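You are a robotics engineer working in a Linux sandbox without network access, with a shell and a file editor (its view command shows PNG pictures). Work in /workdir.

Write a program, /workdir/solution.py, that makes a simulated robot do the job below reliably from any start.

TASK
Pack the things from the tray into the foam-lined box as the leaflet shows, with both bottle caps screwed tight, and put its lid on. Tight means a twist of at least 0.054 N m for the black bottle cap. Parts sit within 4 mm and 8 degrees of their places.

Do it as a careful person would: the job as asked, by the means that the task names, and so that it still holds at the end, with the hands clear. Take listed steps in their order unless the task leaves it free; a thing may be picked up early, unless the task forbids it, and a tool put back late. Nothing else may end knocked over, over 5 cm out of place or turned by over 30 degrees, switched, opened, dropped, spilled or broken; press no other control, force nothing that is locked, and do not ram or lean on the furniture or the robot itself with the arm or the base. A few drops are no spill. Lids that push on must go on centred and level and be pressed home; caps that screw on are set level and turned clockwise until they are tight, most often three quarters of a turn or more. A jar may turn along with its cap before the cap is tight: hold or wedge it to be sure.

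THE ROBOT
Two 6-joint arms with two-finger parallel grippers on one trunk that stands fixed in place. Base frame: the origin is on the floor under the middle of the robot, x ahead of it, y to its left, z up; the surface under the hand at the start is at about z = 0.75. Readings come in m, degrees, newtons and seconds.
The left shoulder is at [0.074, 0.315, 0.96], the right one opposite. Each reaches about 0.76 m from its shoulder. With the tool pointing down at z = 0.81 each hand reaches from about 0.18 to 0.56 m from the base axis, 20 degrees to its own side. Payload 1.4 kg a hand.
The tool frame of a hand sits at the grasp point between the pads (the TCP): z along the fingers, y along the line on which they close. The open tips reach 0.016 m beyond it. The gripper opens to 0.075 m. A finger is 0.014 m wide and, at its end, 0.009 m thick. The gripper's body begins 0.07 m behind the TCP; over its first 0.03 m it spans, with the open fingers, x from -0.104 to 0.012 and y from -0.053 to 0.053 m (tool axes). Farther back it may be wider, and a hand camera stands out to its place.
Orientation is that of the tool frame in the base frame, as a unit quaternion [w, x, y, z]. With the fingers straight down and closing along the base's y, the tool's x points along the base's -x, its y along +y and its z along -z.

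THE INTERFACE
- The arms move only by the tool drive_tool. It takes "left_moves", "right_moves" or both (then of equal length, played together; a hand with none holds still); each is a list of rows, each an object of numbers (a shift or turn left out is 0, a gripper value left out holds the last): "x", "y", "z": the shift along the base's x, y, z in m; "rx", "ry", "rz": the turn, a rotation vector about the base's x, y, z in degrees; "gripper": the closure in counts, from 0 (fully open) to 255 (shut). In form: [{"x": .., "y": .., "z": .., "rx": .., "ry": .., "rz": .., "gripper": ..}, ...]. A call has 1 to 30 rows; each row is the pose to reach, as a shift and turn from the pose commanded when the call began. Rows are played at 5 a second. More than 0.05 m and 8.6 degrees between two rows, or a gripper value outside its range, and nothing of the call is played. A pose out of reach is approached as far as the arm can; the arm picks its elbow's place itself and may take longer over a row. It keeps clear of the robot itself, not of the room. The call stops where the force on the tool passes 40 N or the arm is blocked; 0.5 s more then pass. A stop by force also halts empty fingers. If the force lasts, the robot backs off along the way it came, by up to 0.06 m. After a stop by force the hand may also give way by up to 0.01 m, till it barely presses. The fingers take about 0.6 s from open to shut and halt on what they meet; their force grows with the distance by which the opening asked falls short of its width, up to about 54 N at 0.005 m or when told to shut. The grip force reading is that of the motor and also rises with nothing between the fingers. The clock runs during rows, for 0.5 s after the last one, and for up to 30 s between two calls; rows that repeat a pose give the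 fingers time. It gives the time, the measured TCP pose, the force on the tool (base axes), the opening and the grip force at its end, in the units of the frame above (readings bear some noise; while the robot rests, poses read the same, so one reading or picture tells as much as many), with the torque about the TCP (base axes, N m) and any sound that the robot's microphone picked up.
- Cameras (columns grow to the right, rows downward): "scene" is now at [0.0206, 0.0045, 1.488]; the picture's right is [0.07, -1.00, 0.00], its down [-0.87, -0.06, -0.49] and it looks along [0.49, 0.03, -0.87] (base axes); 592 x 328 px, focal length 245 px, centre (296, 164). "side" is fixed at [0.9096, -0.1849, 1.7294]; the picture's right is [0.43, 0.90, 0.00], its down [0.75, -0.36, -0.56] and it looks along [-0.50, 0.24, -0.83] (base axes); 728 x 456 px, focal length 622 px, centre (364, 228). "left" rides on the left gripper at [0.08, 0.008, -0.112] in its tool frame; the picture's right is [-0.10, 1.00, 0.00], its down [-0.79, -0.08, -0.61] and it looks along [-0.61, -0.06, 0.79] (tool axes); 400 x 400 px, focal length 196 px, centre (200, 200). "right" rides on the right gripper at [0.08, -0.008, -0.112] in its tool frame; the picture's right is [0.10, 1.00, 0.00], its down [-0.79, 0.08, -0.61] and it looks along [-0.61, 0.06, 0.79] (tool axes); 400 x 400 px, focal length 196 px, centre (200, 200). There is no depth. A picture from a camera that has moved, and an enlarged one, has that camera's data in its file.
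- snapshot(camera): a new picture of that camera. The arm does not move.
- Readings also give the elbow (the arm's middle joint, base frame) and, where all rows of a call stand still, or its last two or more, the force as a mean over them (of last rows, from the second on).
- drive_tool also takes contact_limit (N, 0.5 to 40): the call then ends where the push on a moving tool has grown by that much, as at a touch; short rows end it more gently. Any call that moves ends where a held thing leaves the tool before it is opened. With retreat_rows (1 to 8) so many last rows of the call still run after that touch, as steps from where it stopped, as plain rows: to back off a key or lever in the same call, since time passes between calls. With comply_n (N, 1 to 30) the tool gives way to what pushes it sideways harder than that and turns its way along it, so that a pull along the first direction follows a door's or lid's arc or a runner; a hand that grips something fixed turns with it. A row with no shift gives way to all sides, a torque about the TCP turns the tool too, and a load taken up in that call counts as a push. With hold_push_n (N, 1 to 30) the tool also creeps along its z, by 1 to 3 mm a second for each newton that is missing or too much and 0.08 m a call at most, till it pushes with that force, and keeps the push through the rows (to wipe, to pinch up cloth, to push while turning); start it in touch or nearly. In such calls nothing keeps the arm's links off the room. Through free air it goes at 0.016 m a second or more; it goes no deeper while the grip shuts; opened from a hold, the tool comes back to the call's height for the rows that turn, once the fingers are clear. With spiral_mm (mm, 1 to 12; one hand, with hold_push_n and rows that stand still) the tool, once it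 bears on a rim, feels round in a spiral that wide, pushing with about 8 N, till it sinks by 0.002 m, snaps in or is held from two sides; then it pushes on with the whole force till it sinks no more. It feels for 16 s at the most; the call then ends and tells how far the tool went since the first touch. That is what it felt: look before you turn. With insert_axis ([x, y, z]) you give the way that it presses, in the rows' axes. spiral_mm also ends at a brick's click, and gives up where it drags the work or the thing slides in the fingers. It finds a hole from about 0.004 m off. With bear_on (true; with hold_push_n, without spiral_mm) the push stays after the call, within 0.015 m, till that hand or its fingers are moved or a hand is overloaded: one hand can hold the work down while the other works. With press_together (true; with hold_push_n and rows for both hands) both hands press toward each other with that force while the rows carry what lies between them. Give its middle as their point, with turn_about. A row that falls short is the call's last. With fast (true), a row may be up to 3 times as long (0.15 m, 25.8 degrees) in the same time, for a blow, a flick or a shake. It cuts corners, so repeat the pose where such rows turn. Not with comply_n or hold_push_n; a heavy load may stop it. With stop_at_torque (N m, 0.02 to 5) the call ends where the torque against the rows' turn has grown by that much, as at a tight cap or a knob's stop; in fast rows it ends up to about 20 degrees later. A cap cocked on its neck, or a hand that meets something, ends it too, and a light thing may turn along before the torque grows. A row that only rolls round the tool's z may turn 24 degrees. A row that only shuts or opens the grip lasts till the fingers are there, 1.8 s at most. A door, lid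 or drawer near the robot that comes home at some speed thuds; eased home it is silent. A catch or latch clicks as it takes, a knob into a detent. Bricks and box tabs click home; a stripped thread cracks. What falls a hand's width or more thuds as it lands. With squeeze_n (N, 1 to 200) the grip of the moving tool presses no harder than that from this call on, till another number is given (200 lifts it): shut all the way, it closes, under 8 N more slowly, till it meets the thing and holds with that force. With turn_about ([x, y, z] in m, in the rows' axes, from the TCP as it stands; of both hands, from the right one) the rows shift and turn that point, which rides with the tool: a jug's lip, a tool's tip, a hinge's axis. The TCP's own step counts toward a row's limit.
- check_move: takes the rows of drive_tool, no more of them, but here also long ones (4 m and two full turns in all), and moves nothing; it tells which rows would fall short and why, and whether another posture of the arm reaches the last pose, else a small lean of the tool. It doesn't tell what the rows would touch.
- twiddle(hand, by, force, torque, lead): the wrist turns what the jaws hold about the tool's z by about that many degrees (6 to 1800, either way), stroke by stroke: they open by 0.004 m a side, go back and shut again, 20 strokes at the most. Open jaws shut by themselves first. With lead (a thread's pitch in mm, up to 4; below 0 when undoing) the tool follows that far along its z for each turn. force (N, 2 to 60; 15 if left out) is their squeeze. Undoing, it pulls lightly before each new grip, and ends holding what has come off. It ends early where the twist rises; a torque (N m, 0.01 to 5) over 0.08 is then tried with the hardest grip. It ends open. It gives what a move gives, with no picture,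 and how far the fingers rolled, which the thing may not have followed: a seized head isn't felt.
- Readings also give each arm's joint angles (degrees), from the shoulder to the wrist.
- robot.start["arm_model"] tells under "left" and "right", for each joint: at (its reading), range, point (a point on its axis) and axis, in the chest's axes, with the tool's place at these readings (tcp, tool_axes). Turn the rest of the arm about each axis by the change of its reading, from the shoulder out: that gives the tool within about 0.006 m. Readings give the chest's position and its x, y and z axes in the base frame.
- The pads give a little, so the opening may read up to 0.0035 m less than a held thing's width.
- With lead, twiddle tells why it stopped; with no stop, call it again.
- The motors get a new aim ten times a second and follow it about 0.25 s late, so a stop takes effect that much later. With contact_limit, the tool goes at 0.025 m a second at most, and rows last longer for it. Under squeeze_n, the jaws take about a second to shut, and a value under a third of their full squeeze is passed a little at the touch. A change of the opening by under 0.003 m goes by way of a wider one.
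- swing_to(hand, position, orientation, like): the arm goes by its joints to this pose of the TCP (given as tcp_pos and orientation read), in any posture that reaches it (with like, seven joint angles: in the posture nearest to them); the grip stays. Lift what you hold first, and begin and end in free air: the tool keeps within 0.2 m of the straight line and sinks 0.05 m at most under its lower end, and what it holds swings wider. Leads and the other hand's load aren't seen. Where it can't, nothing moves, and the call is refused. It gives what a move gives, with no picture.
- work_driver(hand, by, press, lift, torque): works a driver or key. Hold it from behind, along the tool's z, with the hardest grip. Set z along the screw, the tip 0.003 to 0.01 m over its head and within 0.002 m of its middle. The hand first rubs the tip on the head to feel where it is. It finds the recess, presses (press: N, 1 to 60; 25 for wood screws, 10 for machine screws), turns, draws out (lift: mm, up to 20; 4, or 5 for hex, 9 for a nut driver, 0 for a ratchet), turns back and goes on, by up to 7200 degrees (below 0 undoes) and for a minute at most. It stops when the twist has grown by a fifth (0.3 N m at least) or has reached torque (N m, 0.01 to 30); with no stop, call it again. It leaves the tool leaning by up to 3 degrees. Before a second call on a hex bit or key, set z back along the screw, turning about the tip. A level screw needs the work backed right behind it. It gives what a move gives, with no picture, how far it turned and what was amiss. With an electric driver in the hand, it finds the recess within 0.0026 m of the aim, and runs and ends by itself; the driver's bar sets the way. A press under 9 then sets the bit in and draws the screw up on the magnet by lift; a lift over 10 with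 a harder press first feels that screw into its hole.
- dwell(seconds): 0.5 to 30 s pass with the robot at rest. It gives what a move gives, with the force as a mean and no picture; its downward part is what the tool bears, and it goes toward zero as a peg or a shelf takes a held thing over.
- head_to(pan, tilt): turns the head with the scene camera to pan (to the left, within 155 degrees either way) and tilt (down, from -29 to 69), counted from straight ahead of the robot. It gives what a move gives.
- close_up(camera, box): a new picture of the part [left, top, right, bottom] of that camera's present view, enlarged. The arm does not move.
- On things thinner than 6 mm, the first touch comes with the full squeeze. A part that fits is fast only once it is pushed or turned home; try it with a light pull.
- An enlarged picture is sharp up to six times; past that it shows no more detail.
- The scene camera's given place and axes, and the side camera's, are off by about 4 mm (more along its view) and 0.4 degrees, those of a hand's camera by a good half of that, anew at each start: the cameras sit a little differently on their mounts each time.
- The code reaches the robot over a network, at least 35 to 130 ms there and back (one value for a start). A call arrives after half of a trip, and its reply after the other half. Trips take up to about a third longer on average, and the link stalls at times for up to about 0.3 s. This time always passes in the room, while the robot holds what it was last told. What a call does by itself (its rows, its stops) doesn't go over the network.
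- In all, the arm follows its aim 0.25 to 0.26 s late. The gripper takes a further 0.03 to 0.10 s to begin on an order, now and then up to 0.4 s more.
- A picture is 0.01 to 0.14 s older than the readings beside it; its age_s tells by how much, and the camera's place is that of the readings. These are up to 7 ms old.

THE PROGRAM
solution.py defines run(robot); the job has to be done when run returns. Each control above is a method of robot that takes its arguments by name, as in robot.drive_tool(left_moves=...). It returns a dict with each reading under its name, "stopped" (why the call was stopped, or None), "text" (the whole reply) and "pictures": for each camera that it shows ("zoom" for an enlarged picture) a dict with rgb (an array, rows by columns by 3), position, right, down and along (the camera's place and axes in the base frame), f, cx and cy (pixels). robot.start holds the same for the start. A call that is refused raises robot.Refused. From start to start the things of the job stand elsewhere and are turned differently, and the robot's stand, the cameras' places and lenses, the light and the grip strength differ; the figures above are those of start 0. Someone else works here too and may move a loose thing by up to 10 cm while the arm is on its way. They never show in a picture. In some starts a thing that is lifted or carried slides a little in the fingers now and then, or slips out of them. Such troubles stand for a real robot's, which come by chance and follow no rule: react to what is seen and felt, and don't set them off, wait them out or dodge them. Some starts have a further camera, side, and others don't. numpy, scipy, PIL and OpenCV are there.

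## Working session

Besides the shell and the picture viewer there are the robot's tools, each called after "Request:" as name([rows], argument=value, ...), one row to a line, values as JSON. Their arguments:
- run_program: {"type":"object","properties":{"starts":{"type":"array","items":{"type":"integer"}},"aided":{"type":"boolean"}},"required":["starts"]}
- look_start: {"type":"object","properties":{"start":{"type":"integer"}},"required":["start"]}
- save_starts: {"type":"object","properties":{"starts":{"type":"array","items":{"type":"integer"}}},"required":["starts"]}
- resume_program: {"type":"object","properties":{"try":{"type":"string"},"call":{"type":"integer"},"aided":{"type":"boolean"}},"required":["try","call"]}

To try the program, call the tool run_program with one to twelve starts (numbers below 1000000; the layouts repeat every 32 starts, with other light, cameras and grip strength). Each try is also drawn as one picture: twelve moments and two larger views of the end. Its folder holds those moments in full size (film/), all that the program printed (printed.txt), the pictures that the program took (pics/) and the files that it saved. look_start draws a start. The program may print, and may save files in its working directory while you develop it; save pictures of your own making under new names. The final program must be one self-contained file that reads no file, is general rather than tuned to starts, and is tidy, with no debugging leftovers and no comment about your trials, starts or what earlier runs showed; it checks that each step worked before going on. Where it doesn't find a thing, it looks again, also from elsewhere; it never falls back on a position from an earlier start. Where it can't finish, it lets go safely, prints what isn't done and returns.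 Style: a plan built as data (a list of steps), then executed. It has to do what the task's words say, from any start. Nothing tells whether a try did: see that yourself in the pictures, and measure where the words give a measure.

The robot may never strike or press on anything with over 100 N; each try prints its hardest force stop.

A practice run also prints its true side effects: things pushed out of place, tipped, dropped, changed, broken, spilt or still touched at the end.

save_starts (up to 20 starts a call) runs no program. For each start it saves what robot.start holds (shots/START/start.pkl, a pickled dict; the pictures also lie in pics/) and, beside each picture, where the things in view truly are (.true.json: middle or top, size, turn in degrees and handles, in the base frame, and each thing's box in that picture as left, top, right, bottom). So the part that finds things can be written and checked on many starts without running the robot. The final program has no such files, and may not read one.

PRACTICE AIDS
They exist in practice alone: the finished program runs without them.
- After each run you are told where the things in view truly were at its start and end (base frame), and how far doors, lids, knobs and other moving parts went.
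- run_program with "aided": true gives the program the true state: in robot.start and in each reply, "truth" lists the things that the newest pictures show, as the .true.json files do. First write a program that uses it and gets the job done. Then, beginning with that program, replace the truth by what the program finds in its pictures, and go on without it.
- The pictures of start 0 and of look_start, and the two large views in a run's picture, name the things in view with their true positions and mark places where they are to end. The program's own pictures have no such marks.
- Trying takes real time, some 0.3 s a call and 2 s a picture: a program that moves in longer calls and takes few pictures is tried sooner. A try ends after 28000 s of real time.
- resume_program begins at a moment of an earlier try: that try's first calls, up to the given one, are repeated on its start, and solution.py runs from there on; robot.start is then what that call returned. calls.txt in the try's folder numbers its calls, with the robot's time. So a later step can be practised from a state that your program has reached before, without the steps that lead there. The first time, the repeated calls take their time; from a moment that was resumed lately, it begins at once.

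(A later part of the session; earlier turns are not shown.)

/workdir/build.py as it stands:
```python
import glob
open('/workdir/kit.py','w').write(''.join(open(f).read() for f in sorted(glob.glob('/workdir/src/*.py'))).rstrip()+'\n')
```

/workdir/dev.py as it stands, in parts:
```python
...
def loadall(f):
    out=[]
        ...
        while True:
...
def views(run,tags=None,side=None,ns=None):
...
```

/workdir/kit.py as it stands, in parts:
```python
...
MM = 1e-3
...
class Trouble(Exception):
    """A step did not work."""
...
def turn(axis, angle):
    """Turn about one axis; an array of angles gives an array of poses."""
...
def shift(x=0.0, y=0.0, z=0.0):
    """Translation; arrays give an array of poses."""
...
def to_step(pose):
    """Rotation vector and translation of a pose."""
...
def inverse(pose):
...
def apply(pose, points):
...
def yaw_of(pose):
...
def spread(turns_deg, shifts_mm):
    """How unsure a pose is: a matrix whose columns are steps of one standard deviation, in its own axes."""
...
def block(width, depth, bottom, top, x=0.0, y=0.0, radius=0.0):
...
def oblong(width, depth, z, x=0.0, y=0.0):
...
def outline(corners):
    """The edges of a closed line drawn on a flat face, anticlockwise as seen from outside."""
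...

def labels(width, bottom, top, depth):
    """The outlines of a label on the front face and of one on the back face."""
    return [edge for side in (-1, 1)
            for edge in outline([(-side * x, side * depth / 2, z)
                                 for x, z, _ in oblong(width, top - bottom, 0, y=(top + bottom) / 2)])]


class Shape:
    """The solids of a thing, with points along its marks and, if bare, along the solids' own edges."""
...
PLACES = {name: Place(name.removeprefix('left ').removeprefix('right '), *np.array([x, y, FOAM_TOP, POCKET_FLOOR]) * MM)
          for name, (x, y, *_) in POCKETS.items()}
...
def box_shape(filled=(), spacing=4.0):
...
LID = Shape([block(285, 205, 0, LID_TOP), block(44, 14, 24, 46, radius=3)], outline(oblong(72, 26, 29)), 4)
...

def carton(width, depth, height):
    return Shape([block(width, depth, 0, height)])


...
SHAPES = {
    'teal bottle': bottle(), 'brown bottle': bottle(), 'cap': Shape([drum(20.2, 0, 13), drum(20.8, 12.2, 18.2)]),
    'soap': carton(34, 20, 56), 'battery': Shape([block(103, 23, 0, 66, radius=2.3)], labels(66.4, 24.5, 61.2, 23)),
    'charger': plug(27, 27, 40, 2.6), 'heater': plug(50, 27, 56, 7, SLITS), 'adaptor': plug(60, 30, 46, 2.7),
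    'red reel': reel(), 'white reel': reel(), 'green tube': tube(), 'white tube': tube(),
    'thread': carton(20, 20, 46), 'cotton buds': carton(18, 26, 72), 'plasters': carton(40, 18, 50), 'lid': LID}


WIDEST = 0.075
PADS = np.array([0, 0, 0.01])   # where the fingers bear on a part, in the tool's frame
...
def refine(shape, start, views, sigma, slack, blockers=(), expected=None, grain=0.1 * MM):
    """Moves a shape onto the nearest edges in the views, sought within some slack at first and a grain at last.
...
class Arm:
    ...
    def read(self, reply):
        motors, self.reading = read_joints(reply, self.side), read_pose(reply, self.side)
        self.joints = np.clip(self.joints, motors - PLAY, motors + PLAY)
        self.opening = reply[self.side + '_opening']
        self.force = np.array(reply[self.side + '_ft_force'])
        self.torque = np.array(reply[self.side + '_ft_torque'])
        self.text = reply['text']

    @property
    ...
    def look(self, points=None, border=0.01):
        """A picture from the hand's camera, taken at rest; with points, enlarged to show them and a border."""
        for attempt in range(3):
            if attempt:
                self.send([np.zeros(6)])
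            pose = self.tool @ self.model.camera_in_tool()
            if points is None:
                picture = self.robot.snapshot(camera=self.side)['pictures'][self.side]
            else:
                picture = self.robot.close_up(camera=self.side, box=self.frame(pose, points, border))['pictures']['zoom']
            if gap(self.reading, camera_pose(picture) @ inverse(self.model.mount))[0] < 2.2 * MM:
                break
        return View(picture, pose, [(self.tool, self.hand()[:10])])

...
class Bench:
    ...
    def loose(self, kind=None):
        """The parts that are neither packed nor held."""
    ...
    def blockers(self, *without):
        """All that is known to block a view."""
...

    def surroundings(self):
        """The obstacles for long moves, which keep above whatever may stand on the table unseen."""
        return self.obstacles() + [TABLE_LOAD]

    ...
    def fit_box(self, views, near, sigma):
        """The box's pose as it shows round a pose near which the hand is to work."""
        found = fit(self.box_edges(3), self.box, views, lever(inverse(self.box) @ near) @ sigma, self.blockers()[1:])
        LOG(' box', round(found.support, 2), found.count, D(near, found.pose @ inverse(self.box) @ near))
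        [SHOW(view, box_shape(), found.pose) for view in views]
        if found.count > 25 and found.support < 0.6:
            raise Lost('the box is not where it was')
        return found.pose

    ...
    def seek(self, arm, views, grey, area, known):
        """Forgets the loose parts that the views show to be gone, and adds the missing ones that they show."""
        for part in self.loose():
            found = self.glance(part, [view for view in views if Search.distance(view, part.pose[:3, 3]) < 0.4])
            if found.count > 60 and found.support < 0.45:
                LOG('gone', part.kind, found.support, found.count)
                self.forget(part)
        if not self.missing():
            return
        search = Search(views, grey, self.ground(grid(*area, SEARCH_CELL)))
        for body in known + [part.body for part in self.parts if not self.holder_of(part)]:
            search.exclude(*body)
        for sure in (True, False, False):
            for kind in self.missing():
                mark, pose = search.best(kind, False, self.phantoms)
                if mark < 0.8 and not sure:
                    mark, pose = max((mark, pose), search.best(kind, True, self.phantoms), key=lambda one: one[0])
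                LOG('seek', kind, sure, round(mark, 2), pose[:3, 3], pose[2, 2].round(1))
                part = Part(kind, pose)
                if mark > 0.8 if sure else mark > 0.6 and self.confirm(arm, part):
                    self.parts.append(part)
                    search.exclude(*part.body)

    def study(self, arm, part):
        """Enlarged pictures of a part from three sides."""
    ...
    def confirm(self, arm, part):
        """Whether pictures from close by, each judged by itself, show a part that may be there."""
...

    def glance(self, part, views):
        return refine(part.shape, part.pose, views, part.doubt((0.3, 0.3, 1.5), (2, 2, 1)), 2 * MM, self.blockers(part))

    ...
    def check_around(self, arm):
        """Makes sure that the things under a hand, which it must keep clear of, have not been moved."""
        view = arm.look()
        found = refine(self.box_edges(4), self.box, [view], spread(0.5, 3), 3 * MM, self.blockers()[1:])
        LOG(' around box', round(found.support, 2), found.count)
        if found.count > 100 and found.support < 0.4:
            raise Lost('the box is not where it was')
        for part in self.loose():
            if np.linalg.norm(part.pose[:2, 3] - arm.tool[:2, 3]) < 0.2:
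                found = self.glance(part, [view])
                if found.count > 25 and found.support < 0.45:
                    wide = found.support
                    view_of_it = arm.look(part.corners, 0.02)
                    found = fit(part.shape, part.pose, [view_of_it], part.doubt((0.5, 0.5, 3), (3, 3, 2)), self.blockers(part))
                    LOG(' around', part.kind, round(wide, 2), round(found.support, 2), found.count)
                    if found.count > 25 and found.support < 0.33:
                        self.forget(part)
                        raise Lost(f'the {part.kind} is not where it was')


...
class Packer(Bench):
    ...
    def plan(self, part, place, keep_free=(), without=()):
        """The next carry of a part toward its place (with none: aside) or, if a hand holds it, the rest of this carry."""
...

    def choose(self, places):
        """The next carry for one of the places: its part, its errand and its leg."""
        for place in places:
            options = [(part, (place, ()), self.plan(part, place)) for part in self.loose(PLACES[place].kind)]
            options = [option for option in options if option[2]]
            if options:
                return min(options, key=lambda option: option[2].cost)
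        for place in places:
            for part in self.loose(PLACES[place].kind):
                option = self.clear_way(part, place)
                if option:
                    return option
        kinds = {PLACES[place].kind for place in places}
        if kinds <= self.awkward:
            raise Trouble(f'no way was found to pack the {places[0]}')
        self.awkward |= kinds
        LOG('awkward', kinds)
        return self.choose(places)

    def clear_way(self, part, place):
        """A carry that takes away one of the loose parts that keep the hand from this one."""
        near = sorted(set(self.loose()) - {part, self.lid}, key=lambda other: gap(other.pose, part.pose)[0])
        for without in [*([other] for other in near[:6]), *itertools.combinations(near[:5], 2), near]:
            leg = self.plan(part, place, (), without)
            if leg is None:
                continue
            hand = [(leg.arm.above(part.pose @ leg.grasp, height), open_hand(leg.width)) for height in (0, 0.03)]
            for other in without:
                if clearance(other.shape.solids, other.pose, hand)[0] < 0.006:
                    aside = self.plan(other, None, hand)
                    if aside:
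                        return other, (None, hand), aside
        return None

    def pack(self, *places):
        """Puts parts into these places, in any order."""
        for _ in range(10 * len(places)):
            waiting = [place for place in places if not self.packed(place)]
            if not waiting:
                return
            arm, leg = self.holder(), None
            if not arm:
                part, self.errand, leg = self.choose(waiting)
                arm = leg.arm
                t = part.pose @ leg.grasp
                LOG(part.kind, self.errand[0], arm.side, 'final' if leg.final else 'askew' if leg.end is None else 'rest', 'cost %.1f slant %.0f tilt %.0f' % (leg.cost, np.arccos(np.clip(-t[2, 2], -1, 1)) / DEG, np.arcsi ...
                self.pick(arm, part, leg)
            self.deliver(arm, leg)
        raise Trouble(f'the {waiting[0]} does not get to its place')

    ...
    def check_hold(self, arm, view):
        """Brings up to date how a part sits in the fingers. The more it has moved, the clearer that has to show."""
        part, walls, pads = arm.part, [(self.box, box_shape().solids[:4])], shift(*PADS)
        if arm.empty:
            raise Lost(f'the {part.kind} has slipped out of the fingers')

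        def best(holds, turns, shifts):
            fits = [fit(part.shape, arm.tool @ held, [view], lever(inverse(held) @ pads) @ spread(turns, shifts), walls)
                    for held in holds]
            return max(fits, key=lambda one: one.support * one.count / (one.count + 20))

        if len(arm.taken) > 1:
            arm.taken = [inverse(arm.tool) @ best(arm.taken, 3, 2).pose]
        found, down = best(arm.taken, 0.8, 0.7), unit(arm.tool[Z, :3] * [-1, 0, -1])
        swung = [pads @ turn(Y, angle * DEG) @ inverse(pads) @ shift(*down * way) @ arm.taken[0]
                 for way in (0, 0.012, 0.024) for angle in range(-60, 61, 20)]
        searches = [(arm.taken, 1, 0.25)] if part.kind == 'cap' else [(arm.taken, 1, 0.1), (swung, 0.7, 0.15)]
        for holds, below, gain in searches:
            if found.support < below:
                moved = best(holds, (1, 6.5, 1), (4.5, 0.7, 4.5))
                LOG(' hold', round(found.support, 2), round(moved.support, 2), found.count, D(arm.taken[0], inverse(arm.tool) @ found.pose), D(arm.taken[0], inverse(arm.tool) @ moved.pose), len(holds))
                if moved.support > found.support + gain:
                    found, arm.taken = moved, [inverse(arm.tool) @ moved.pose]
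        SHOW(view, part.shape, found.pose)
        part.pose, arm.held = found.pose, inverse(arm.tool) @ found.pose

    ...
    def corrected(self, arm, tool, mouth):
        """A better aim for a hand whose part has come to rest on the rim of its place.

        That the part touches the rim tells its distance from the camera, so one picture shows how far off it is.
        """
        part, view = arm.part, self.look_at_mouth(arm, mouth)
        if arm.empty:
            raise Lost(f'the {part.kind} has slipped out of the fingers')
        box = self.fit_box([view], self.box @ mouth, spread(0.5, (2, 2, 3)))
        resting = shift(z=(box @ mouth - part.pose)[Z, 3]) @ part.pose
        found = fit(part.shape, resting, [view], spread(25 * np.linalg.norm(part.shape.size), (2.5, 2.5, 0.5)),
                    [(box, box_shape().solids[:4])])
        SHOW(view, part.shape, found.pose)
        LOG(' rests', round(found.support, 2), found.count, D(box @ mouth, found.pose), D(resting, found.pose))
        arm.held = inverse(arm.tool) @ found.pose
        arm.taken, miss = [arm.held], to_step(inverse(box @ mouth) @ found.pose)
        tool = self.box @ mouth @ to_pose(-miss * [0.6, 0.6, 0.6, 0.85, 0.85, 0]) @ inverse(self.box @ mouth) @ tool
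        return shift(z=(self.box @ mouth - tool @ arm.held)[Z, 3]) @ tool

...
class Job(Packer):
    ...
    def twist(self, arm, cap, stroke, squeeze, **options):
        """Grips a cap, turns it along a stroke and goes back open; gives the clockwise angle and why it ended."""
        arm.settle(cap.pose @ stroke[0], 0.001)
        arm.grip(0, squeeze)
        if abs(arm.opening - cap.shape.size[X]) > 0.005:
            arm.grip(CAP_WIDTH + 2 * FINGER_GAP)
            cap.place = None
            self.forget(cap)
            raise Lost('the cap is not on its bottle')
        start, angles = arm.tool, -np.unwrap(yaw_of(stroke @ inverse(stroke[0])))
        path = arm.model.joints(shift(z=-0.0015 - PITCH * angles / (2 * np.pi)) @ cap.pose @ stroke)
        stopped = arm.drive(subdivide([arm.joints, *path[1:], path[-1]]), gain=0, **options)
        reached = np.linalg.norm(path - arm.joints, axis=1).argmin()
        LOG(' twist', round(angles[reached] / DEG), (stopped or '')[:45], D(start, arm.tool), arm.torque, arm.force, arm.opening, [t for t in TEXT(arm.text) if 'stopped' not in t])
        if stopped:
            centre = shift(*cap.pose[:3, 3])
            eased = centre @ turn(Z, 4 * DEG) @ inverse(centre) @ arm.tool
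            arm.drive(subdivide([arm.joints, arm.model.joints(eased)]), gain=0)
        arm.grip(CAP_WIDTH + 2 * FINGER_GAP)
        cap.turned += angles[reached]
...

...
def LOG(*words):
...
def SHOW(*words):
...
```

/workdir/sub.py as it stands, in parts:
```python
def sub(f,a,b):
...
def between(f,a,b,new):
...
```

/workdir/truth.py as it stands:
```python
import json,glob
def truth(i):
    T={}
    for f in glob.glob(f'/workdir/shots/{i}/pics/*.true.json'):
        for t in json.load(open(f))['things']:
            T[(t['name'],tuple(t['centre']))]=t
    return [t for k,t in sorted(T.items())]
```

View /workdir/v/a.png

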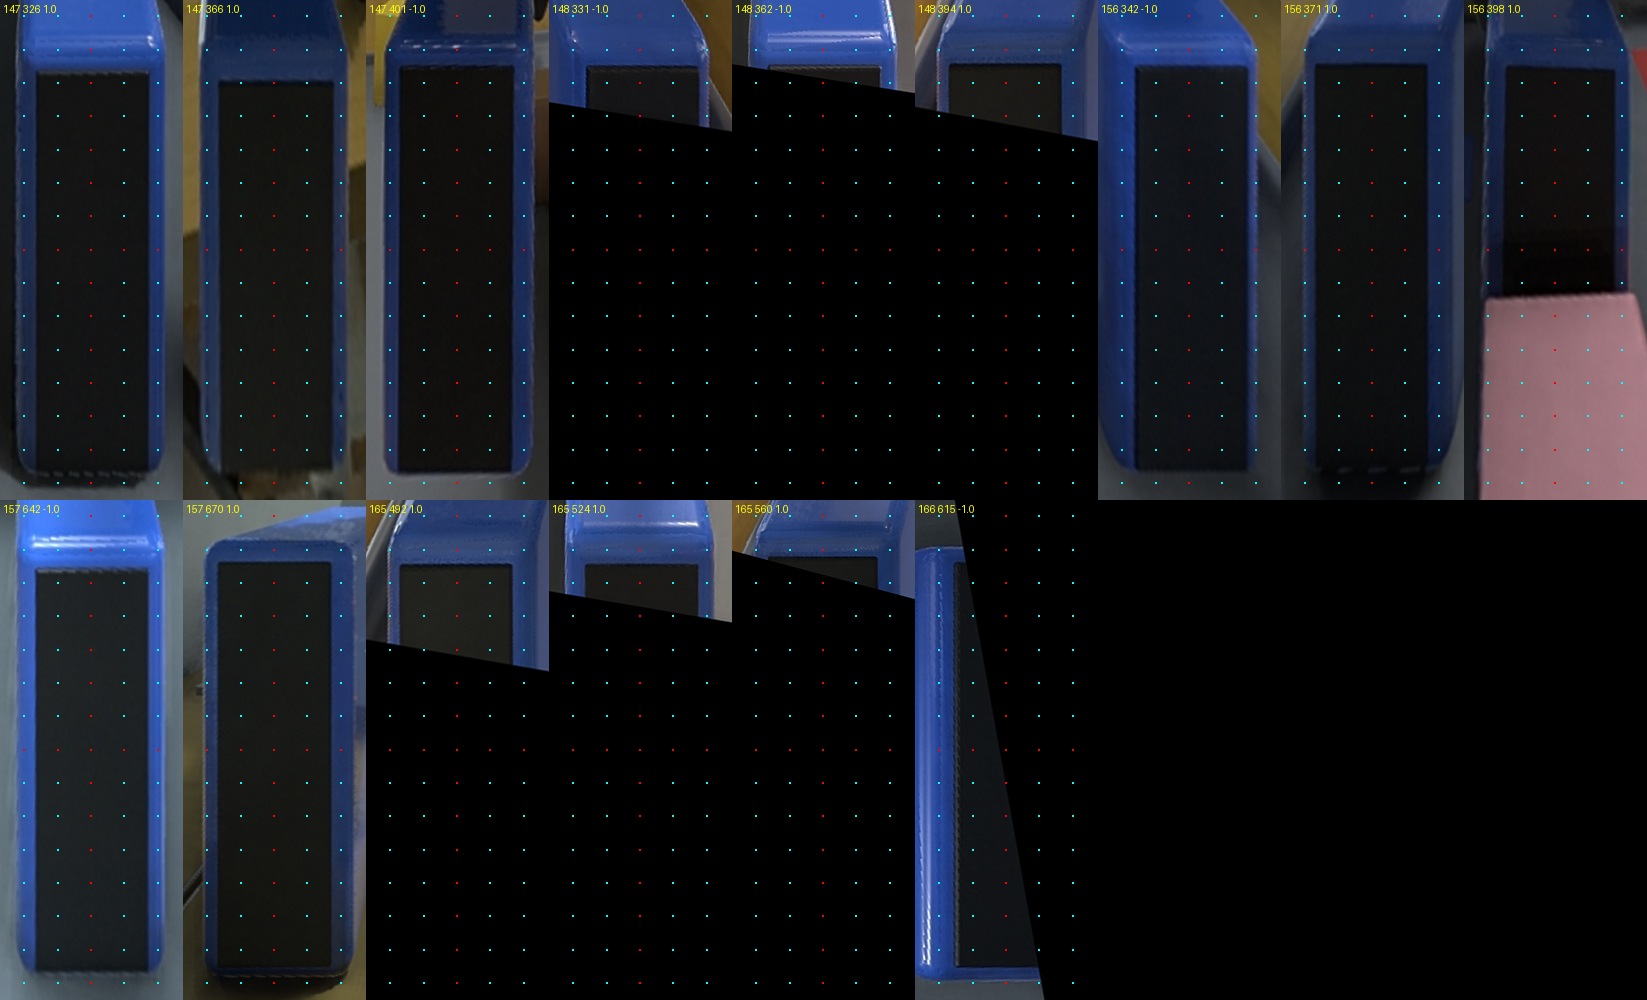

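```bash
cd /workdir; cat > t97.py <<'E'
from dev import *
def ends(width,bottom,top,length):
    return [e for s in (-1,1) for e in outline([(s*length/2,s*y,z) for y,z,_ in oblong(width,top-bottom,0,y=(top+bottom)/2)])]
L=labels(66.4,24.5,61.2,23)
def mk(body=103,w=17,lo=3,hi=63,px=103,r=2.3): return Shape([block(body,23,0,66,radius=r)],L+ends(w,lo,hi,px))
data=[]
for run in sorted(os.listdir('runs')):
    if not run.startswith('035'): continue
    log=open(f'runs/{run}/log.txt').read()
    F=[f for f in loadall(f'runs/{run}/fits.pkl') if f[1]=='battery' and any(l.startswith(f'[{f[0]} ') and (' sight' in l or 'opening' in l) for l in log.split('\n'))];V={v.n:v for v in views(run,ns={f[0] for f in F})}
    data+=[(V[n],p) for n,k,p in F]
print(len(data))
def ev(S):
    R=[refine(S,p,[v],spread(1,2),1.5*MM) for v,p in data]
    return round(np.mean([r.support for r in R]),4),np.median([to_step(inverse(p)@r.pose)[3:]*1e3*np.sign([(inverse(p)@v.pose)[0,3],1,1]) for r,(v,p) in zip(R,data)],0),np.median([np.sqrt(inverse(r.information+np.eye(6)*1e-3)[3,3])*1e3 for r in R])
print('old',ev(SHAPES['battery']))
for k in [{},dict(body=102),dict(body=102,px=102.5),dict(body=101.5),dict(body=102,w=16.6),dict(body=102,w=17.4),dict(body=102,lo=2.5),dict(body=102,lo=3.5),dict(body=102,hi=62.5),dict(body=102,hi=63.5),dict(body=102,r=3),dict(body=102,r=2.6),dict(px=104)]:
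    print(k,ev(mk(**k)))
E
python t97.py
```

```text
84
old (np.float64(0.8827), array([ 0.02 , -0.005,  0.009]), np.float64(0.255951302440133))
{} (np.float64(0.8661), array([ 0.044,  0.014, -0.02 ]), np.float64(0.20636413011307103))
{'body': 102} (np.float64(0.8694), array([0.297, 0.019, 0.071]), np.float64(0.20878302082931033))
{'body': 102, 'px': 102.5} (np.float64(0.8634), array([0.373, 0.025, 0.063]), np.float64(0.20654576937290198))
{'body': 101.5} (np.float64(0.8638), array([0.514, 0.015, 0.125]), np.float64(0.20984728790247123))
{'body': 102, 'w': 16.6} (np.float64(0.8642), array([0.509, 0.03 , 0.215]), np.float64(0.19818610589180957))
{'body': 102, 'w': 17.4} (np.float64(0.8394), array([ 0.325, -0.   ,  0.062]), np.float64(0.21991238404060456))
{'body': 102, 'lo': 2.5} (np.float64(0.8721), array([0.284, 0.011, 0.091]), np.float64(0.20073199429871602))
{'body': 102, 'lo': 3.5} (np.float64(0.8639), array([0.304, 0.016, 0.073]), np.float64(0.2076788588364688))
{'body': 102, 'hi': 62.5} (np.float64(0.8647), array([0.382, 0.013, 0.069]), np.float64(0.21041391385793107))
{'body': 102, 'hi': 63.5} (np.float64(0.8673), array([0.279, 0.013, 0.062]), np.float64(0.2068025233924841))
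{'body': 102, 'r': 3} (np.float64(0.8646), array([0.707, 0.106, 0.399]), np.float64(0.20791012348195892))
{'body': 102, 'r': 2.6} (np.float64(0.8696), array([0.533, 0.052, 0.225]), np.float64(0.21247733399105273))
{'px': 104} (np.float64(0.876), array([-0.072,  0.005, -0.035]), np.float64(0.20914004275365072))
```

```bash
cd /workdir; sed -i '/^for k in/,$d' t97.py; cat >> t97.py <<'E'
best=dict(body=103,w=17,lo=3,hi=63,px=104,r=2.3);b=ev(mk(**best))[0]
for _ in range(2):
  for k,d in dict(body=.5,w=.2,lo=.4,hi=.4,px=.4,r=.3).items():
    for s in (1,-1):
        while True:
            t=dict(best);t[k]=round(t[k]+s*d,2);e=ev(mk(**t))
            if e[0]<=b: break
            best,b=t,e[0];print(best,e)
E
python t97.py
```

```text
84
old (np.float64(0.8827), array([ 0.02 , -0.005,  0.009]), np.float64(0.255951302440133))
{'body': 103, 'w': 16.8, 'lo': 3, 'hi': 63, 'px': 104, 'r': 2.3} (np.float64(0.8761), array([-0.03 ,  0.018, -0.006]), np.float64(0.19975189615385133))
{'body': 103, 'w': 16.8, 'lo': 2.6, 'hi': 63, 'px': 104, 'r': 2.3} (np.float64(0.879), array([-0.038,  0.016, -0.005]), np.float64(0.1889290997427447))
{'body': 103, 'w': 16.8, 'lo': 2.6, 'hi': 63, 'px': 104, 'r': 2.6} (np.float64(0.8801), array([0.143, 0.056, 0.159]), np.float64(0.19775838960694916))
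{'body': 103.5, 'w': 16.8, 'lo': 2.6, 'hi': 63, 'px': 104, 'r': 2.6} (np.float64(0.883), array([0.053, 0.052, 0.099]), np.float64(0.19551799675695936))
```

```bash
cd /workdir; grep -h TROUBLE runs/0{2[5-9],3}*/log.txt | sed 's/.*TROUBLE //; s/[a-z_]*:[0-9]*<.*//; s/^[^(]*\(Trouble\|Lost\|ValueError\|Refused\)/\1/' | sort | uniq -c | sort -rn | head -40; ls runs | tr '\n' ' '; grep -l slipped runs/*/log.txt; cat t13.py; cat t17.py
```

```text
     27 Trouble('no hand can turn the cap') 
     18 Trouble('no way was found to pack the thread') 
     12 Trouble('the left arm was stopped: out of reach') 
      9 Trouble('no way was found to pack the white reel') 
      9 Trouble('no way was found to pack the heater') 
      9 Lost('the box is not where it was') 
      8 Trouble('not found: cap') 
      8 Lost('the lid is not where it was') 
      7 Trouble('the battery does not go into its place') 
      6 Trouble('the cap does not go into its place') 
      6 Trouble('not found: green tube') 
      5 Lost('the cap is not where it was') 
      4 Lost('the cotton buds is not where it was') 
      3 Trouble('not found: battery') 
      3 Lost('the teal bottle is not where it was') 
      3 Lost('the box was moved') 
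      2 Trouble('the heater does not go into its place') 
      2 Trouble('the cotton buds does not go into its place') 
      2 Trouble('the brown bottle does not go into its place') 
      1 Trouble('there is no place to put the teal bottle') 
      1 Trouble('the white tube does not go into its place') 
      1 Trouble('the white reel does not go into its place') 
      1 Trouble('the teal cap did not get tight') 
      1 Trouble('the lid does not get to its place') 
      1 Trouble('the left arm was stopped: stopped in row 23 (left hand): the force on the tool passed its limit at 40 N (the readings are from after the stop); the commanded pose is now the measured one') 
      1 Trouble('the left arm was stopped: stopped in row 17 (left hand): the arm was blocked; the commanded pose is now the measured one') 
      1 Trouble('the fingers did not get round the white tube') 
      1 Trouble('the fingers did not get round the thread') 
      1 Trouble('something is in the way of the battery') 
      1 Trouble('not found: teal bottle, soap, thread, white tube') 
      1 Trouble('not found: soap, white tube') 
      1 Trouble('not found: soap') 
      1 Trouble('not found: cap, cap') 
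      1 Lost('the white reel is not where it was') 
      1 Lost('the lid has slipped out of the fingers') 
      1 Lost('the heater is not where it was') 
      1 Lost('the green tube has slipped out of the fingers') 
      1 Lost('the cap is not on its bottle') 
      1 Lost('the battery is not where it was') 
004_start7 005_start7 006_start1 006_start6 006_start7 007_start12 007_start21 008_start12 009_start12 009_start17 009_start4 010_start17 010_start4 011_start17 012_start17 013_start17 014_start17 015_start17 015_start2 015_start4 015_start5 016_start32 016_start35 016_start38 016_start39 016_start41 016_start43 016_start48 016_start52 016_start61 016_start62 017_start64 017_start67 018_start67 019_start64 020_start64 021_start64 022_start64 023_start64 024_start64 025_start100 025_start96 025_start97 025_start99 026_start96 027_start96 028_start96 029_start103 029_start104 029_start105 029_start106 030_start103 031_start107 031_start108 031_start109 031_start110 031_start111 031_start112 031_start113 031_start114 032_start113 033_start107 033_start108 033_start110 033_start113 034_start115 034_start116 034_start120 034_start124 034_start125 034_start126 034_start130 034_start131 034_start141 034_start145 035_start147 035_start148 035_start156 035_start157 035_start165 035_start166 runs/031_start112/log.txt
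runs/031_start114/log.txt
from t17 import *
ER=np.load('errs.npy')
for i in map(int,sys.argv[1:]):
    job=mkjob(i%32)
    if i>=32:
        for a,e in zip(job.arms.values(),ER[np.random.default_rng(i).integers(len(ER))]): a.model.errors=e
    t0=time.process_time();o=[];n=0
    if len(job.parts)!=16: o.append('only %d'%len(job.parts))
    for title,m,places in PLAN:
        if m is Job.close: places=('lid',)
        elif m is not Job.pack: continue
        txt=''
        for _ in range(12):
            w=[p for p in places if not job.packed(p) and job.loose(PLACES[p].kind)]
            if not w: break
            try: part,err,leg=job.choose(w)
            except Trouble as e:
                txt+=' !!'+str(w);
                for p in w:
                    q=job.loose(PLACES[p].kind)[0];q.place=p;q.pose=job.seats(p)[0][0]
                break
            t=part.pose@leg.grasp;n+=1
            txt+=' '+(part.kind[:2]+part.kind.split()[-1][:2] if ' ' in part.kind else part.kind[:4])+':'+leg.arm.side[0].upper()+'%d'%np.round(np.arccos(np.clip(-t[2,2],-1,1))/DEG)+('*' if err[0] is None else '')
            if leg.end is None:
                arm=leg.arm;arm.part=part;arm.held=squared(inverse(leg.grasp),part.kind,1);arm.opening=leg.width;job.source=(part.pose,t)
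                l2=job.plan(part,*err);txt+='~'
                if l2 is None: l2=job.way_back(arm);txt+='?'
                arm.part=None;leg=l2
            part.pose=leg.end
            if leg.final:
                part.place=err[0];txt+='.' if leg.end[2,2]>.9999 else '/'
                part.pose=job.box@standing(*(inverse(job.box)@leg.end)[:2,3],PLACES[err[0]].floor,yaw_of(inverse(job.box)@leg.end))
        o.append(txt)
    print(i,'%.0fs'%(time.process_time()-t0),n,''.join(o),set(job.awkward) or '',flush=True)
from dev import *
from harness import truthparts
def mkjob(i):
    s=pickle.load(open(f'shots/{i}/start.pkl','rb'));job=Job(Fake(s));job.park=lambda *a:None;T=truth(i);b=[t for t in T if 'box' in t['name']][0]
    f=f'shots/{i}/furn.pkl';job.box=standing(*b['centre'][:2],.75,b['yaw']*DEG)
    if not os.path.exists(f):
        V=[View(s['pictures'][c]) for c in ('scene','side')];best=lambda *a:on_table(max((job.spot(a[0],[v],*a[1:]) for v in V),key=lambda f:f.support*f.count/(f.count+50)).pose)
        pickle.dump((best(TRAY,job.box[:3,3]+[0.05,0.33,0],(0.15,0.13),np.arange(-15,16,1.5)*DEG),best(LID,job.box[:3,3]-[0,.33,0],(.08,.08),np.arange(-110,-70,2.5)*DEG)),open(f,'wb'))
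    job.tray,lid=pickle.load(open(f,'rb'))
    job.lid=Part('lid',lid);job.lid_place=lid;job.leaflet_x=apply(job.box,BOX.corners)[:,X].max()
    job.parts=[job.lid]+truthparts(T);return job
```

```bash
cd /workdir; cp -r src src_v5; cat sub.py; python - <<'E'
from sub import *
sub(20,'''def labels(width, bottom, top, depth):
    """The outlines of a label on the front face and of one on the back face."""
    return [edge for side in (-1, 1)
            for edge in outline([(-side * x, side * depth / 2, z)
                                 for x, z, _ in oblong(width, top - bottom, 0, y=(top + bottom) / 2)])]
''','''def labels(width, bottom, top, depth, yaw=0.0):
    """The outlines of a label on the front face and of one on the back face; with a yaw, on other faces."""
    corners = [(x, -depth / 2, z) for x, z, _ in oblong(width, top - bottom, 0, y=(top + bottom) / 2)]
    return [edge for side in (0, np.pi) for edge in outline(apply(turn(Z, yaw + side), corners))]
''')
sub(30,'''def carton(width, depth, height):
    return Shape([block(width, depth, 0, height)])
''','''def battery():
    panels = labels(16.8, 2.6, 63, 104, np.pi / 2)
    return Shape([block(103, 23, 0, 66, radius=2.4)], labels(66.4, 24.5, 61.2, 23) + panels)


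def carton(width, depth, height):
    return Shape([block(width, depth, 0, height)])
''')
sub(30,"""'battery': Shape([block(103, 23, 0, 66, radius=2.3)], labels(66.4, 24.5, 61.2, 23)),""","""'battery': battery(),""")
sub(30,"""'plasters': carton(40, 18, 50), 'lid': LID}

""","""'plasters': carton(40, 18, 50), 'lid': LID}
THREAD_TITLE = Shape(SHAPES['thread'].solids, labels(14.4, 36.2, 39.1, 20), 1.0, bare=False)
""")
sub(70,'''                if mark > 0.8 if sure else mark > 0.6 and self.confirm(arm, part):
                    self.parts.append(part)
''','''                if mark > 0.8 if sure else mark > 0.6 and self.confirm(arm, part):
                    if kind == 'thread':
                        self.read_title(arm, part)
                    self.parts.append(part)
''')
sub(70,'''    def glance(self, part, views):''','''    def read_title(self, arm, part):
        """Tells the front and back of the square thread carton from its sides, by the title printed on them."""
        sightings = [(view, self.glance(part, [view]).pose) for view in self.study(arm, part)]

        def evidence(turned):
            fits = [refine(THREAD_TITLE, pose @ turned, [view], spread(0.1, 0.3), 0.5 * MM, self.blockers())
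                    for view, pose in sightings]
            LOG(' title', [(round(float(found.support), 2), found.count) for found in fits])
            return sum((found.support - 0.3) * found.count for found in fits)

        part.pose = part.pose @ max(turn(Z, [0, np.pi / 2]), key=evidence)

    def glance(self, part, views):''')
between(75,'    def choose(self, places):','    def clear_way(','''    def choose(self, place):
        """The next carry for a place: its part, its errand and its leg."""
        kind = PLACES[place].kind
        options = [(part, (place, ()), leg) for part in self.loose(kind) if (leg := self.plan(part, place))]
        options = options or [option for part in self.loose(kind) if (option := self.clear_way(part, place))]
        if options:
            return min(options, key=lambda option: option[2].cost)
        if kind in self.awkward:
            raise Trouble(f'no way was found to pack the {place}')
        self.awkward |= {kind}
        LOG('awkward', kind)
        return self.choose(place)

''')
sub(75,'"""Puts parts into these places, in any order."""','"""Puts parts into these places, one after the other."""')
sub(75,'self.choose(waiting)','self.choose(waiting[0])')
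sub(75,"""        part, walls, pads = arm.part, [(self.box, box_shape().solids[:4])], shift(*PADS)
""","""        part, pads, screens = arm.part, shift(*PADS), self.screens()
""")
sub(75,"spread(turns, shifts), walls)","spread(turns, shifts), screens)")
sub(75,"""(2.5, 2.5, 0.5)),
                    [(box, box_shape().solids[:4])])""","""(2.5, 2.5, 0.5)),
                    self.screens())""")
sub(70,'''    def surroundings(self):''','''    def screens(self):
        """What may hide a part that is held over the foam: the walls of the box and the parts in it."""
        return [(self.box, box_shape().solids[:4]), *(part.body for part in self.parts if part.place)]

    def surroundings(self):''')
E
python build.py; sed -i 's/job.choose(w)/job.choose(w[0])/' t13.py; git diff --no-index --stat src_v5 src | tail -8; sed -n '/def choose/,/def pack/p' kit.py | head -20
(python t13.py 0 1 2 3 4 5 6 7 8 9 10 11 12 13 14 15 > o1.txt 2>&1 &) ; (python t13.py 16 17 18 19 20 21 22 23 24 25 26 27 28 29 30 31 > o2.txt 2>&1 &) ; sleep 500; cat o1.txt o2.txt
```

```text
def sub(f,a,b):
    f='/workdir/src/'+[x for x in __import__('os').listdir('/workdir/src') if x.startswith(str(f))][0] if isinstance(f,int) else f
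    s=open(f).read();assert a in s,(f,a);open(f,'w').write(s.replace(a,b))
def between(f,a,b,new):
    f='/workdir/src/'+[x for x in __import__('os').listdir('/workdir/src') if x.startswith(str(f))][0] if isinstance(f,int) else f
    s=open(f).read();i=s.index(a);j=s.index(b,i) if b else len(s);open(f,'w').write(s[:i]+new+s[j:])
    def choose(self, place):
        """The next carry for a place: its part, its errand and its leg."""
        kind = PLACES[place].kind
        options = [(part, (place, ()), leg) for part in self.loose(kind) if (leg := self.plan(part, place))]
        options = options or [option for part in self.loose(kind) if (option := self.clear_way(part, place))]
        if options:
            return min(options, key=lambda option: option[2].cost)
        if kind in self.awkward:
            raise Trouble(f'no way was found to pack the {place}')
        self.awkward |= {kind}
        LOG('awkward', kind)
        return self.choose(place)

    def clear_way(self, part, place):
        """A carry that takes away one of the loose parts that keep the hand from this one."""
        near = sorted(set(self.loose()) - {part, self.lid}, key=lambda other: gap(other.pose, part.pose)[0])
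        for without in [*([other] for other in near[:6]), *itertools.combinations(near[:5], 2), near]:
            leg = self.plan(part, place, (), without)
            if leg is None:
                continue
0 41s 17  tebo:L0. brbo:L15. soap:L31~/ batt:L15/ batt:L15~/ char:L0. adap:L15. heat:L30. rere:L30. whre:L30. grtu:L0. whtu:L15. thre:L30 thre:R0. plas:L15. cobu:L0. lid:R15. 
1 36s 18  tebo:L0. brbo:L15. soap:L30. batt:L15/ batt:L30/ char:L15. adap:L15. heat:L15. rere:L30. whre:L45 whre:L30. grtu:L15. whtu:L15. thre:L0 thre:R0. plas:L15. cobu:L15. lid:R0. 
2 73s 28  tebo:R30. brbo:L30/ soap:L0 soap:R30. batt:L36~ batt:L30/ batt:L33~ batt:R30/ char:L0 char:R30. adap:L30 adap:L15. heat:L61~ heat:R30. rere:L0 rere:R30. whre:L30 whre:L0 whre:R30. grtu:L10~ grtu:R30. whtu:L15. thre:L15 thre:R15 thre:R0. plas:L15. cobu:L45. lid:R0. 
3 70s 26  heat:L30* tebo:L25~ tebo:R0. brbo:L30. soap:L18~ soap:R30. batt:L31~/ batt:L61~ batt:R30/ char:L30 char:R15. adap:L15. heat:L30. rere:L15 rere:R15. whre:L30 whre:R15. grtu:L61~ grtu:R0. whtu:L15. thre:L15 thre:R0. plas:L15. cobu:L0 cobu:R0. lid:R0. 
4 48s 21  tebo:L15. brbo:L15 brbo:L15. soap:L30/ batt:L31~ batt:L15/ batt:L61~ batt:L45/ char:L30. adap:L0. heat:L30 heat:L15. rere:R15. whre:L30. grtu:L30. whtu:L15. thre:L0 thre:R15. plas:L15. cobu:L30. lid:R0. 
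5 99s 29  tebo:L15 tebo:R0. brbo:L0 brbo:R15. soap:L30 soap:R30. batt:L48~ batt:R30/ batt:L61~ batt:R30/ char:L15 char:R15. adap:L30 adap:R30. heat:L65 heat:R20. rere:L0 rere:R15. whre:L31~ whre:R15. grtu:L30 grtu:R0. whtu:L30. thre:L30 thre:R0. plas:L15. cobu:L0 cobu:R15. lid:R0. {'heater'}
16 51s 20  tebo:L15. brbo:L15. soap:L30. batt:L20~/ batt:L31~ batt:L15/ char:L0. adap:L45 adap:L0. heat:L15. rere:L15. whre:L60~ whre:L15. grtu:L15. whtu:L10~. thre:L60 thre:R0. plas:L15. cobu:L0. lid:R15. 
17 35s 18  tebo:L0. brbo:L15. soap:L15. batt:L0/ batt:L30/ char:L15. adap:L15. heat:L30. rere:L30. whre:L30. grtu:L15. whtu:L15. thre:L0 thre:R15 thre:R0. plas:L15. cobu:L15. lid:R0. 
18 34s 18  tebo:L0. brbo:L15. soap:L30. batt:L15/ batt:L30/ char:L15. adap:L0. heat:L15. rere:L30. whre:L45 whre:R15. grtu:L15. whtu:L15. thre:L0 thre:R15. plas:L15. cobu:L15. lid:R0. 
19 39s 20  tebo:L15. brbo:L30. soap:L30. batt:L30/ batt:L33~ batt:R30/ char:L30. adap:L30 adap:L0. heat:L15. rere:L45. whre:L46~ whre:R30. grtu:L15. whtu:L15. thre:L45 thre:R0. plas:L15. cobu:L30. lid:R0. 
20 50s 22  tebo:L0. brbo:L15. soap:L30. batt:L48~ batt:L0/ batt:L48~ batt:L45/ char:L15. adap:L30 adap:L0. heat:L60 heat:L15. rere:L30. whre:L61~ whre:L30. grtu:L15. whtu:L15. thre:L45 thre:R0. plas:L15. cobu:L30. lid:R15. 
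21 32s 18  tebo:L0. brbo:L15 brbo:L15. soap:L30. batt:L0/ batt:L15/ char:L15. adap:L0. heat:L15. rere:L30. whre:L15. grtu:L0. whtu:L15. thre:L30 thre:R0. plas:L15. cobu:L0. lid:R0. 
22 28s 17  tebo:L0. brbo:L15. soap:L0/ batt:L0/ batt:L15/ char:L0. adap:L0. heat:L15. rere:L30. whre:L15. grtu:L0. whtu:L15. thre:L45 thre:R0. plas:L15. cobu:L0. lid:R0. 
23 27s 17  tebo:L0. brbo:L15. soap:L30. batt:L15/ batt:L30/ char:L15. adap:L0. heat:L15. rere:L30. whre:L45. grtu:L30. whtu:L15. thre:L15 thre:R15. plas:L15. cobu:L15. lid:R0. 
24 39s 20  tebo:L15. brbo:L15. soap:L30. batt:L31~ batt:L0/ cobu:L30* batt:L41~ batt:L30/ char:L15. adap:L0. heat:L15. rere:L30. whre:L30. grtu:L0. whtu:L0. thre:L30 thre:R0. plas:L15. cobu:L15. lid:R30. 
25 42s 19  tebo:L0. brbo:L15. soap:R30. batt:L30/ batt:L20~ batt:R30/ char:L15. adap:L0. heat:L15. rere:L30. whre:L30 whre:L30. grtu:L15. whtu:L0. thre:L0 thre:R15. plas:L15. cobu:L30. lid:R0. 
26 28s 17  tebo:L15. brbo:L15. soap:L30. batt:L0/ batt:L30/ char:L15. adap:L0. heat:L30. rere:L30. whre:L30. grtu:L15. whtu:R15. thre:L0 thre:R0. plas:L15. cobu:L30. lid:R0. 
27 36s 19  tebo:L15. brbo:L15. soap:L30/ batt:L15/ batt:L31~ batt:R30/ char:L30. adap:L30 adap:L0. heat:L15. rere:L45. whre:L30. grtu:L30. whtu:L15. thre:L15 thre:R0. plas:L15. cobu:L45. lid:R0. bash: git: command not found
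```

```bash
cd /workdir; python - <<'E'
from sub import *
sub(50,"    ","    ") if 0 else None
sub(55,"        self.text = reply['text']\n","        self.text = reply['text']  # dev\n")
sub(75,"                t = part.pose @ leg.grasp\n","                t = part.pose @ leg.grasp  # dev\n")
sub(70,"        [SHOW(view, box_shape(), found.pose) for view in views]\n","        [SHOW(view, box_shape(), found.pose) for view in views]  # dev\n")
sub(70,"                    wide = found.support\n","                    wide = found.support  # dev\n")
sub(70,"view_of_it","close_up")
sub(80,"        start, angles = arm.tool, -np.unwrap(yaw_of(stroke @ inverse(stroke[0])))\n","        start = arm.tool  # dev\n        angles = -np.unwrap(yaw_of(stroke @ inverse(stroke[0])))\n")
E
cat > final.py <<'E'
"""Builds the self-contained program (without logging) as final_solution.py and checks it."""
import ast,glob,re,sys,builtins
src=''.join(open(f).read() for f in sorted(glob.glob('/workdir/src/*.py')) if '99_' not in f)
lines=src.split('\n');drop=set()
for node in ast.walk(ast.parse(src)):
    if isinstance(node,ast.Expr) and isinstance(node.value,ast.Call) and getattr(node.value.func,'id','') in ('LOG','SHOW'):
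        drop|=set(range(node.lineno-1,node.end_lineno))
out='\n'.join(l for i,l in enumerate(lines) if i not in drop and not l.endswith('# dev')).rstrip()+'\n'
open('/workdir/final_solution.py','w').write(out)
tree=ast.parse(out)
names=[n for n in ast.walk(tree) if isinstance(n,ast.Name)]
loads={n.id for n in names if isinstance(n.ctx,ast.Load)}|{n.attr for n in ast.walk(tree) if isinstance(n,ast.Attribute) and isinstance(n.ctx,ast.Load)}
defs={n.id for n in names if isinstance(n.ctx,ast.Store)}|{n.name for n in ast.walk(tree) if isinstance(n,(ast.FunctionDef,ast.ClassDef))}|{n.attr for n in ast.walk(tree) if isinstance(n,ast.Attribute) and isinstance(n.ctx,ast.Store)}|{(a.asname or a.name) for n in ast.walk(tree) if isinstance(n,(ast.Import,ast.ImportFrom)) for a in n.names}
print('never used:',sorted(defs-loads-{'_','run','__init__'}))
args={a.arg for a in ast.walk(tree) if isinstance(a,ast.arg)}|{h.name for h in ast.walk(tree) if isinstance(h,ast.ExceptHandler)}
print('undefined:',sorted({n.id for n in names}-defs-args-set(dir(builtins))))
for f in ast.walk(tree):
    if isinstance(f,ast.FunctionDef):
        st={n.id for n in ast.walk(f) if isinstance(n,ast.Name) and isinstance(n.ctx,ast.Store)}|{a.arg for a in f.args.args}
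        ld={n.id for n in ast.walk(f) if isinstance(n,ast.Name) and isinstance(n.ctx,ast.Load)}
        if st-ld-{'_','self'}: print('unused in',f.name,st-ld-{'_','self'})
long=[(i+1,len(l)) for i,l in enumerate(out.split('\n')) if len(l)>120]
print(len(out.split('\n')),'lines; over 120:',len(long))
if '-l' in sys.argv:
    for i,n in long: print(n,out.split('\n')[i-1])
E
python final.py -l; cat o1.txt o2.txt | grep -v "^[0-5] \|^1[6-9] \|^2[0-7] "
```

```text
never used: ['force', 'torque']
undefined: []
unused in solve {'step'}
unused in scan {'score'}
2195 lines; over 120: 34
124     fingers = [block(8 - back, thick + travel_mm, upper, lower, (8 + back) / 2, side * (opening_mm + thick - travel_mm) / 2)
121         found.append(refine(shape, expected @ to_pose(sigma @ steps[0]), views, sigma, slack, blockers, expected, grain))
121 ERROR_SIGMA = np.r_[np.array([0.7, 0.7, 1, 4, 3, 4]) * DEG, np.diag(spread(0.4, (15, 6, 6))), np.diag(spread(0.25, 2.5)),
127         return np.minimum(room, clearance(self.part.shape.solids, tools @ self.held, obstacles, enough)) if self.part else room
121                 picture = self.robot.close_up(camera=self.side, box=self.frame(pose, points, border))['pictures']['zoom']
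126         styles = [(top, 16, 10, 0, 0), (top, 16, 6, 0, 0.05), (top, 14, 3, 0, 0.2), (side, 14, 7, 0, 0.3), (side, 8, 3, 0, 1)]
124     strain = 3 * np.maximum(1 - leeway / (10 * DEG), 0) ** 2 + (slant[upright] / (50 * DEG)) ** 2 * (1 + camera_up[upright])
125         costs[index] += np.where(room > least, 2.5 * (1 - room / 0.009) ** 2 + np.maximum(LEAST_ROOM - room, 0) / MM, np.inf)
130         stops = np.block([[reach_costs(arm, some[:, None] @ grasps.tools) for arm in arms] for some in np.array_split(poses, 20)])
121     across = unit(held[:3, :2] @ held[Y, :2]) if kind == 'cap' and axis != Z else held[:3, axis] * np.sign(held[Y, axis])
122 PAINTS = {  # brightness, red over green and yellow over blue, as logarithms against the tray's grey; spread of brightness
123     'charger': ['orange'], 'green tube': ['green'], 'plasters': ['yellow'], 'thread': ['beige'], 'brown bottle': ['brown'],
125         points, weights = self.slices[layer].reshape(self.ground.shape), np.reshape(self.open[layer], (-1, *self.room.shape))
124         return [shift(steps[a], steps[b]) @ poses[k] for k, a, b in peaks(scores.reshape(-1, len(steps), len(steps)), 2, 3)]
121         colours += [self.colour(COLOURS[kind], i, inner[None])[0][self.views[i].sees(inner, self.known)] for i in chosen]
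121         return [part for part in self.parts if not part.place and not self.holder_of(part) and kind in (None, part.kind)]
127         held = [(arm.tool @ arm.held, arm.part.shape.solids) for arm in self.arms.values() if arm.part not in (None, *without)]
121         views = {camera: self.overview(camera) for camera in ('scene', 'side') if camera in self.robot.start['pictures']}
122         return self.tour(arm, grid(shift(*middle), (-0.18, 0.181), (-0.18, 0.181), 0.06).reshape(-1, 3) + [0, 0, 0.04], 3)
126         found = self.spot(LID, self.look_about(self.arms['right'], middle), middle, (0.2, 0.2), np.arange(-180, 0, 2.5) * DEG)
132         found = self.spot(self.box_edges(6), views, self.box[:3, 3], (0.14, 0.14), yaw_of(self.box) + np.arange(-45, 46, 2.5) * DEG)
123             grey = tone_of(views, grid(self.lid.pose @ shift(z=LID_TOP * MM), (-0.13, 0.13), (-0.09, 0.09), 0.01), 'white')
125             fits.append(fit(TRAY, self.tray @ shift(x, y), views, spread((0.1, 0.1, 1.5), (12, 12, 1)), self.blockers()[2:]))
130         fits = [fit(part.shape, part.pose, [view], part.doubt((0.5, 0.5, 1.5), (1.5, 1.5, 1)), self.blockers()) for view in views]
125                     found = fit(part.shape, part.pose, [close_up], part.doubt((0.5, 0.5, 3), (3, 3, 2)), self.blockers(part))
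122         """The next carry of a part toward its place (with none: aside) or, if a hand holds it, the rest of this carry."""
121             grasps = Grasps(np.concatenate([grasps.tools, [inverse(holder.held)]]), np.r_[grasps.widths, holder.opening],
126             leave = np.array([costs_at(end) + price + self.view_costs(part, end, grasps) for end, price in zip(ends, prices)])
124         leg = first_leg(arms, grasps, take.ravel(), leave, ends, lambda: self.rests(part, keep_free), costs_at, bool(place))
122             fits = [fit(part.shape, arm.tool @ held, [view], lever(inverse(held) @ pads) @ spread(turns, shifts), screens)
128             aside = apply(turn(Z, np.arctan2(sight[Y], sight[X])), (along * np.clip(1.5 * flatness(sight), 1, 3), across, 0))[0]
133         stuck = max((fit(part.shape, shift(z=share * depth) @ home, views, spread((*tilts, 2), (2.5, 2, 0.2 * depth / MM)), blockers)
125             angle, stopped = self.twist(arm, cap, stroke, CAP_SQUEEZE + max(cap.turned - 4 * np.pi, 0), stop_at_torque=TWIST)
129         return found.support > 0.45 and found.pose[Z, 3] < self.box[Z, 3] + CAP_Z - 0.0005 and found.pose[Z, Z] > np.cos(6 * DEG)
28 47s 20  tebo:L0. brbo:L0. soap:L30. batt:L25~/ batt:L25~/ char:L0. adap:L45 adap:L0. heat:L48~ heat:L15. rere:L15. whre:L30. grtu:L0. whtu:L15. thre:L30 thre:R0. plas:L0 plas:L15. cobu:L0. lid:R15. 
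```

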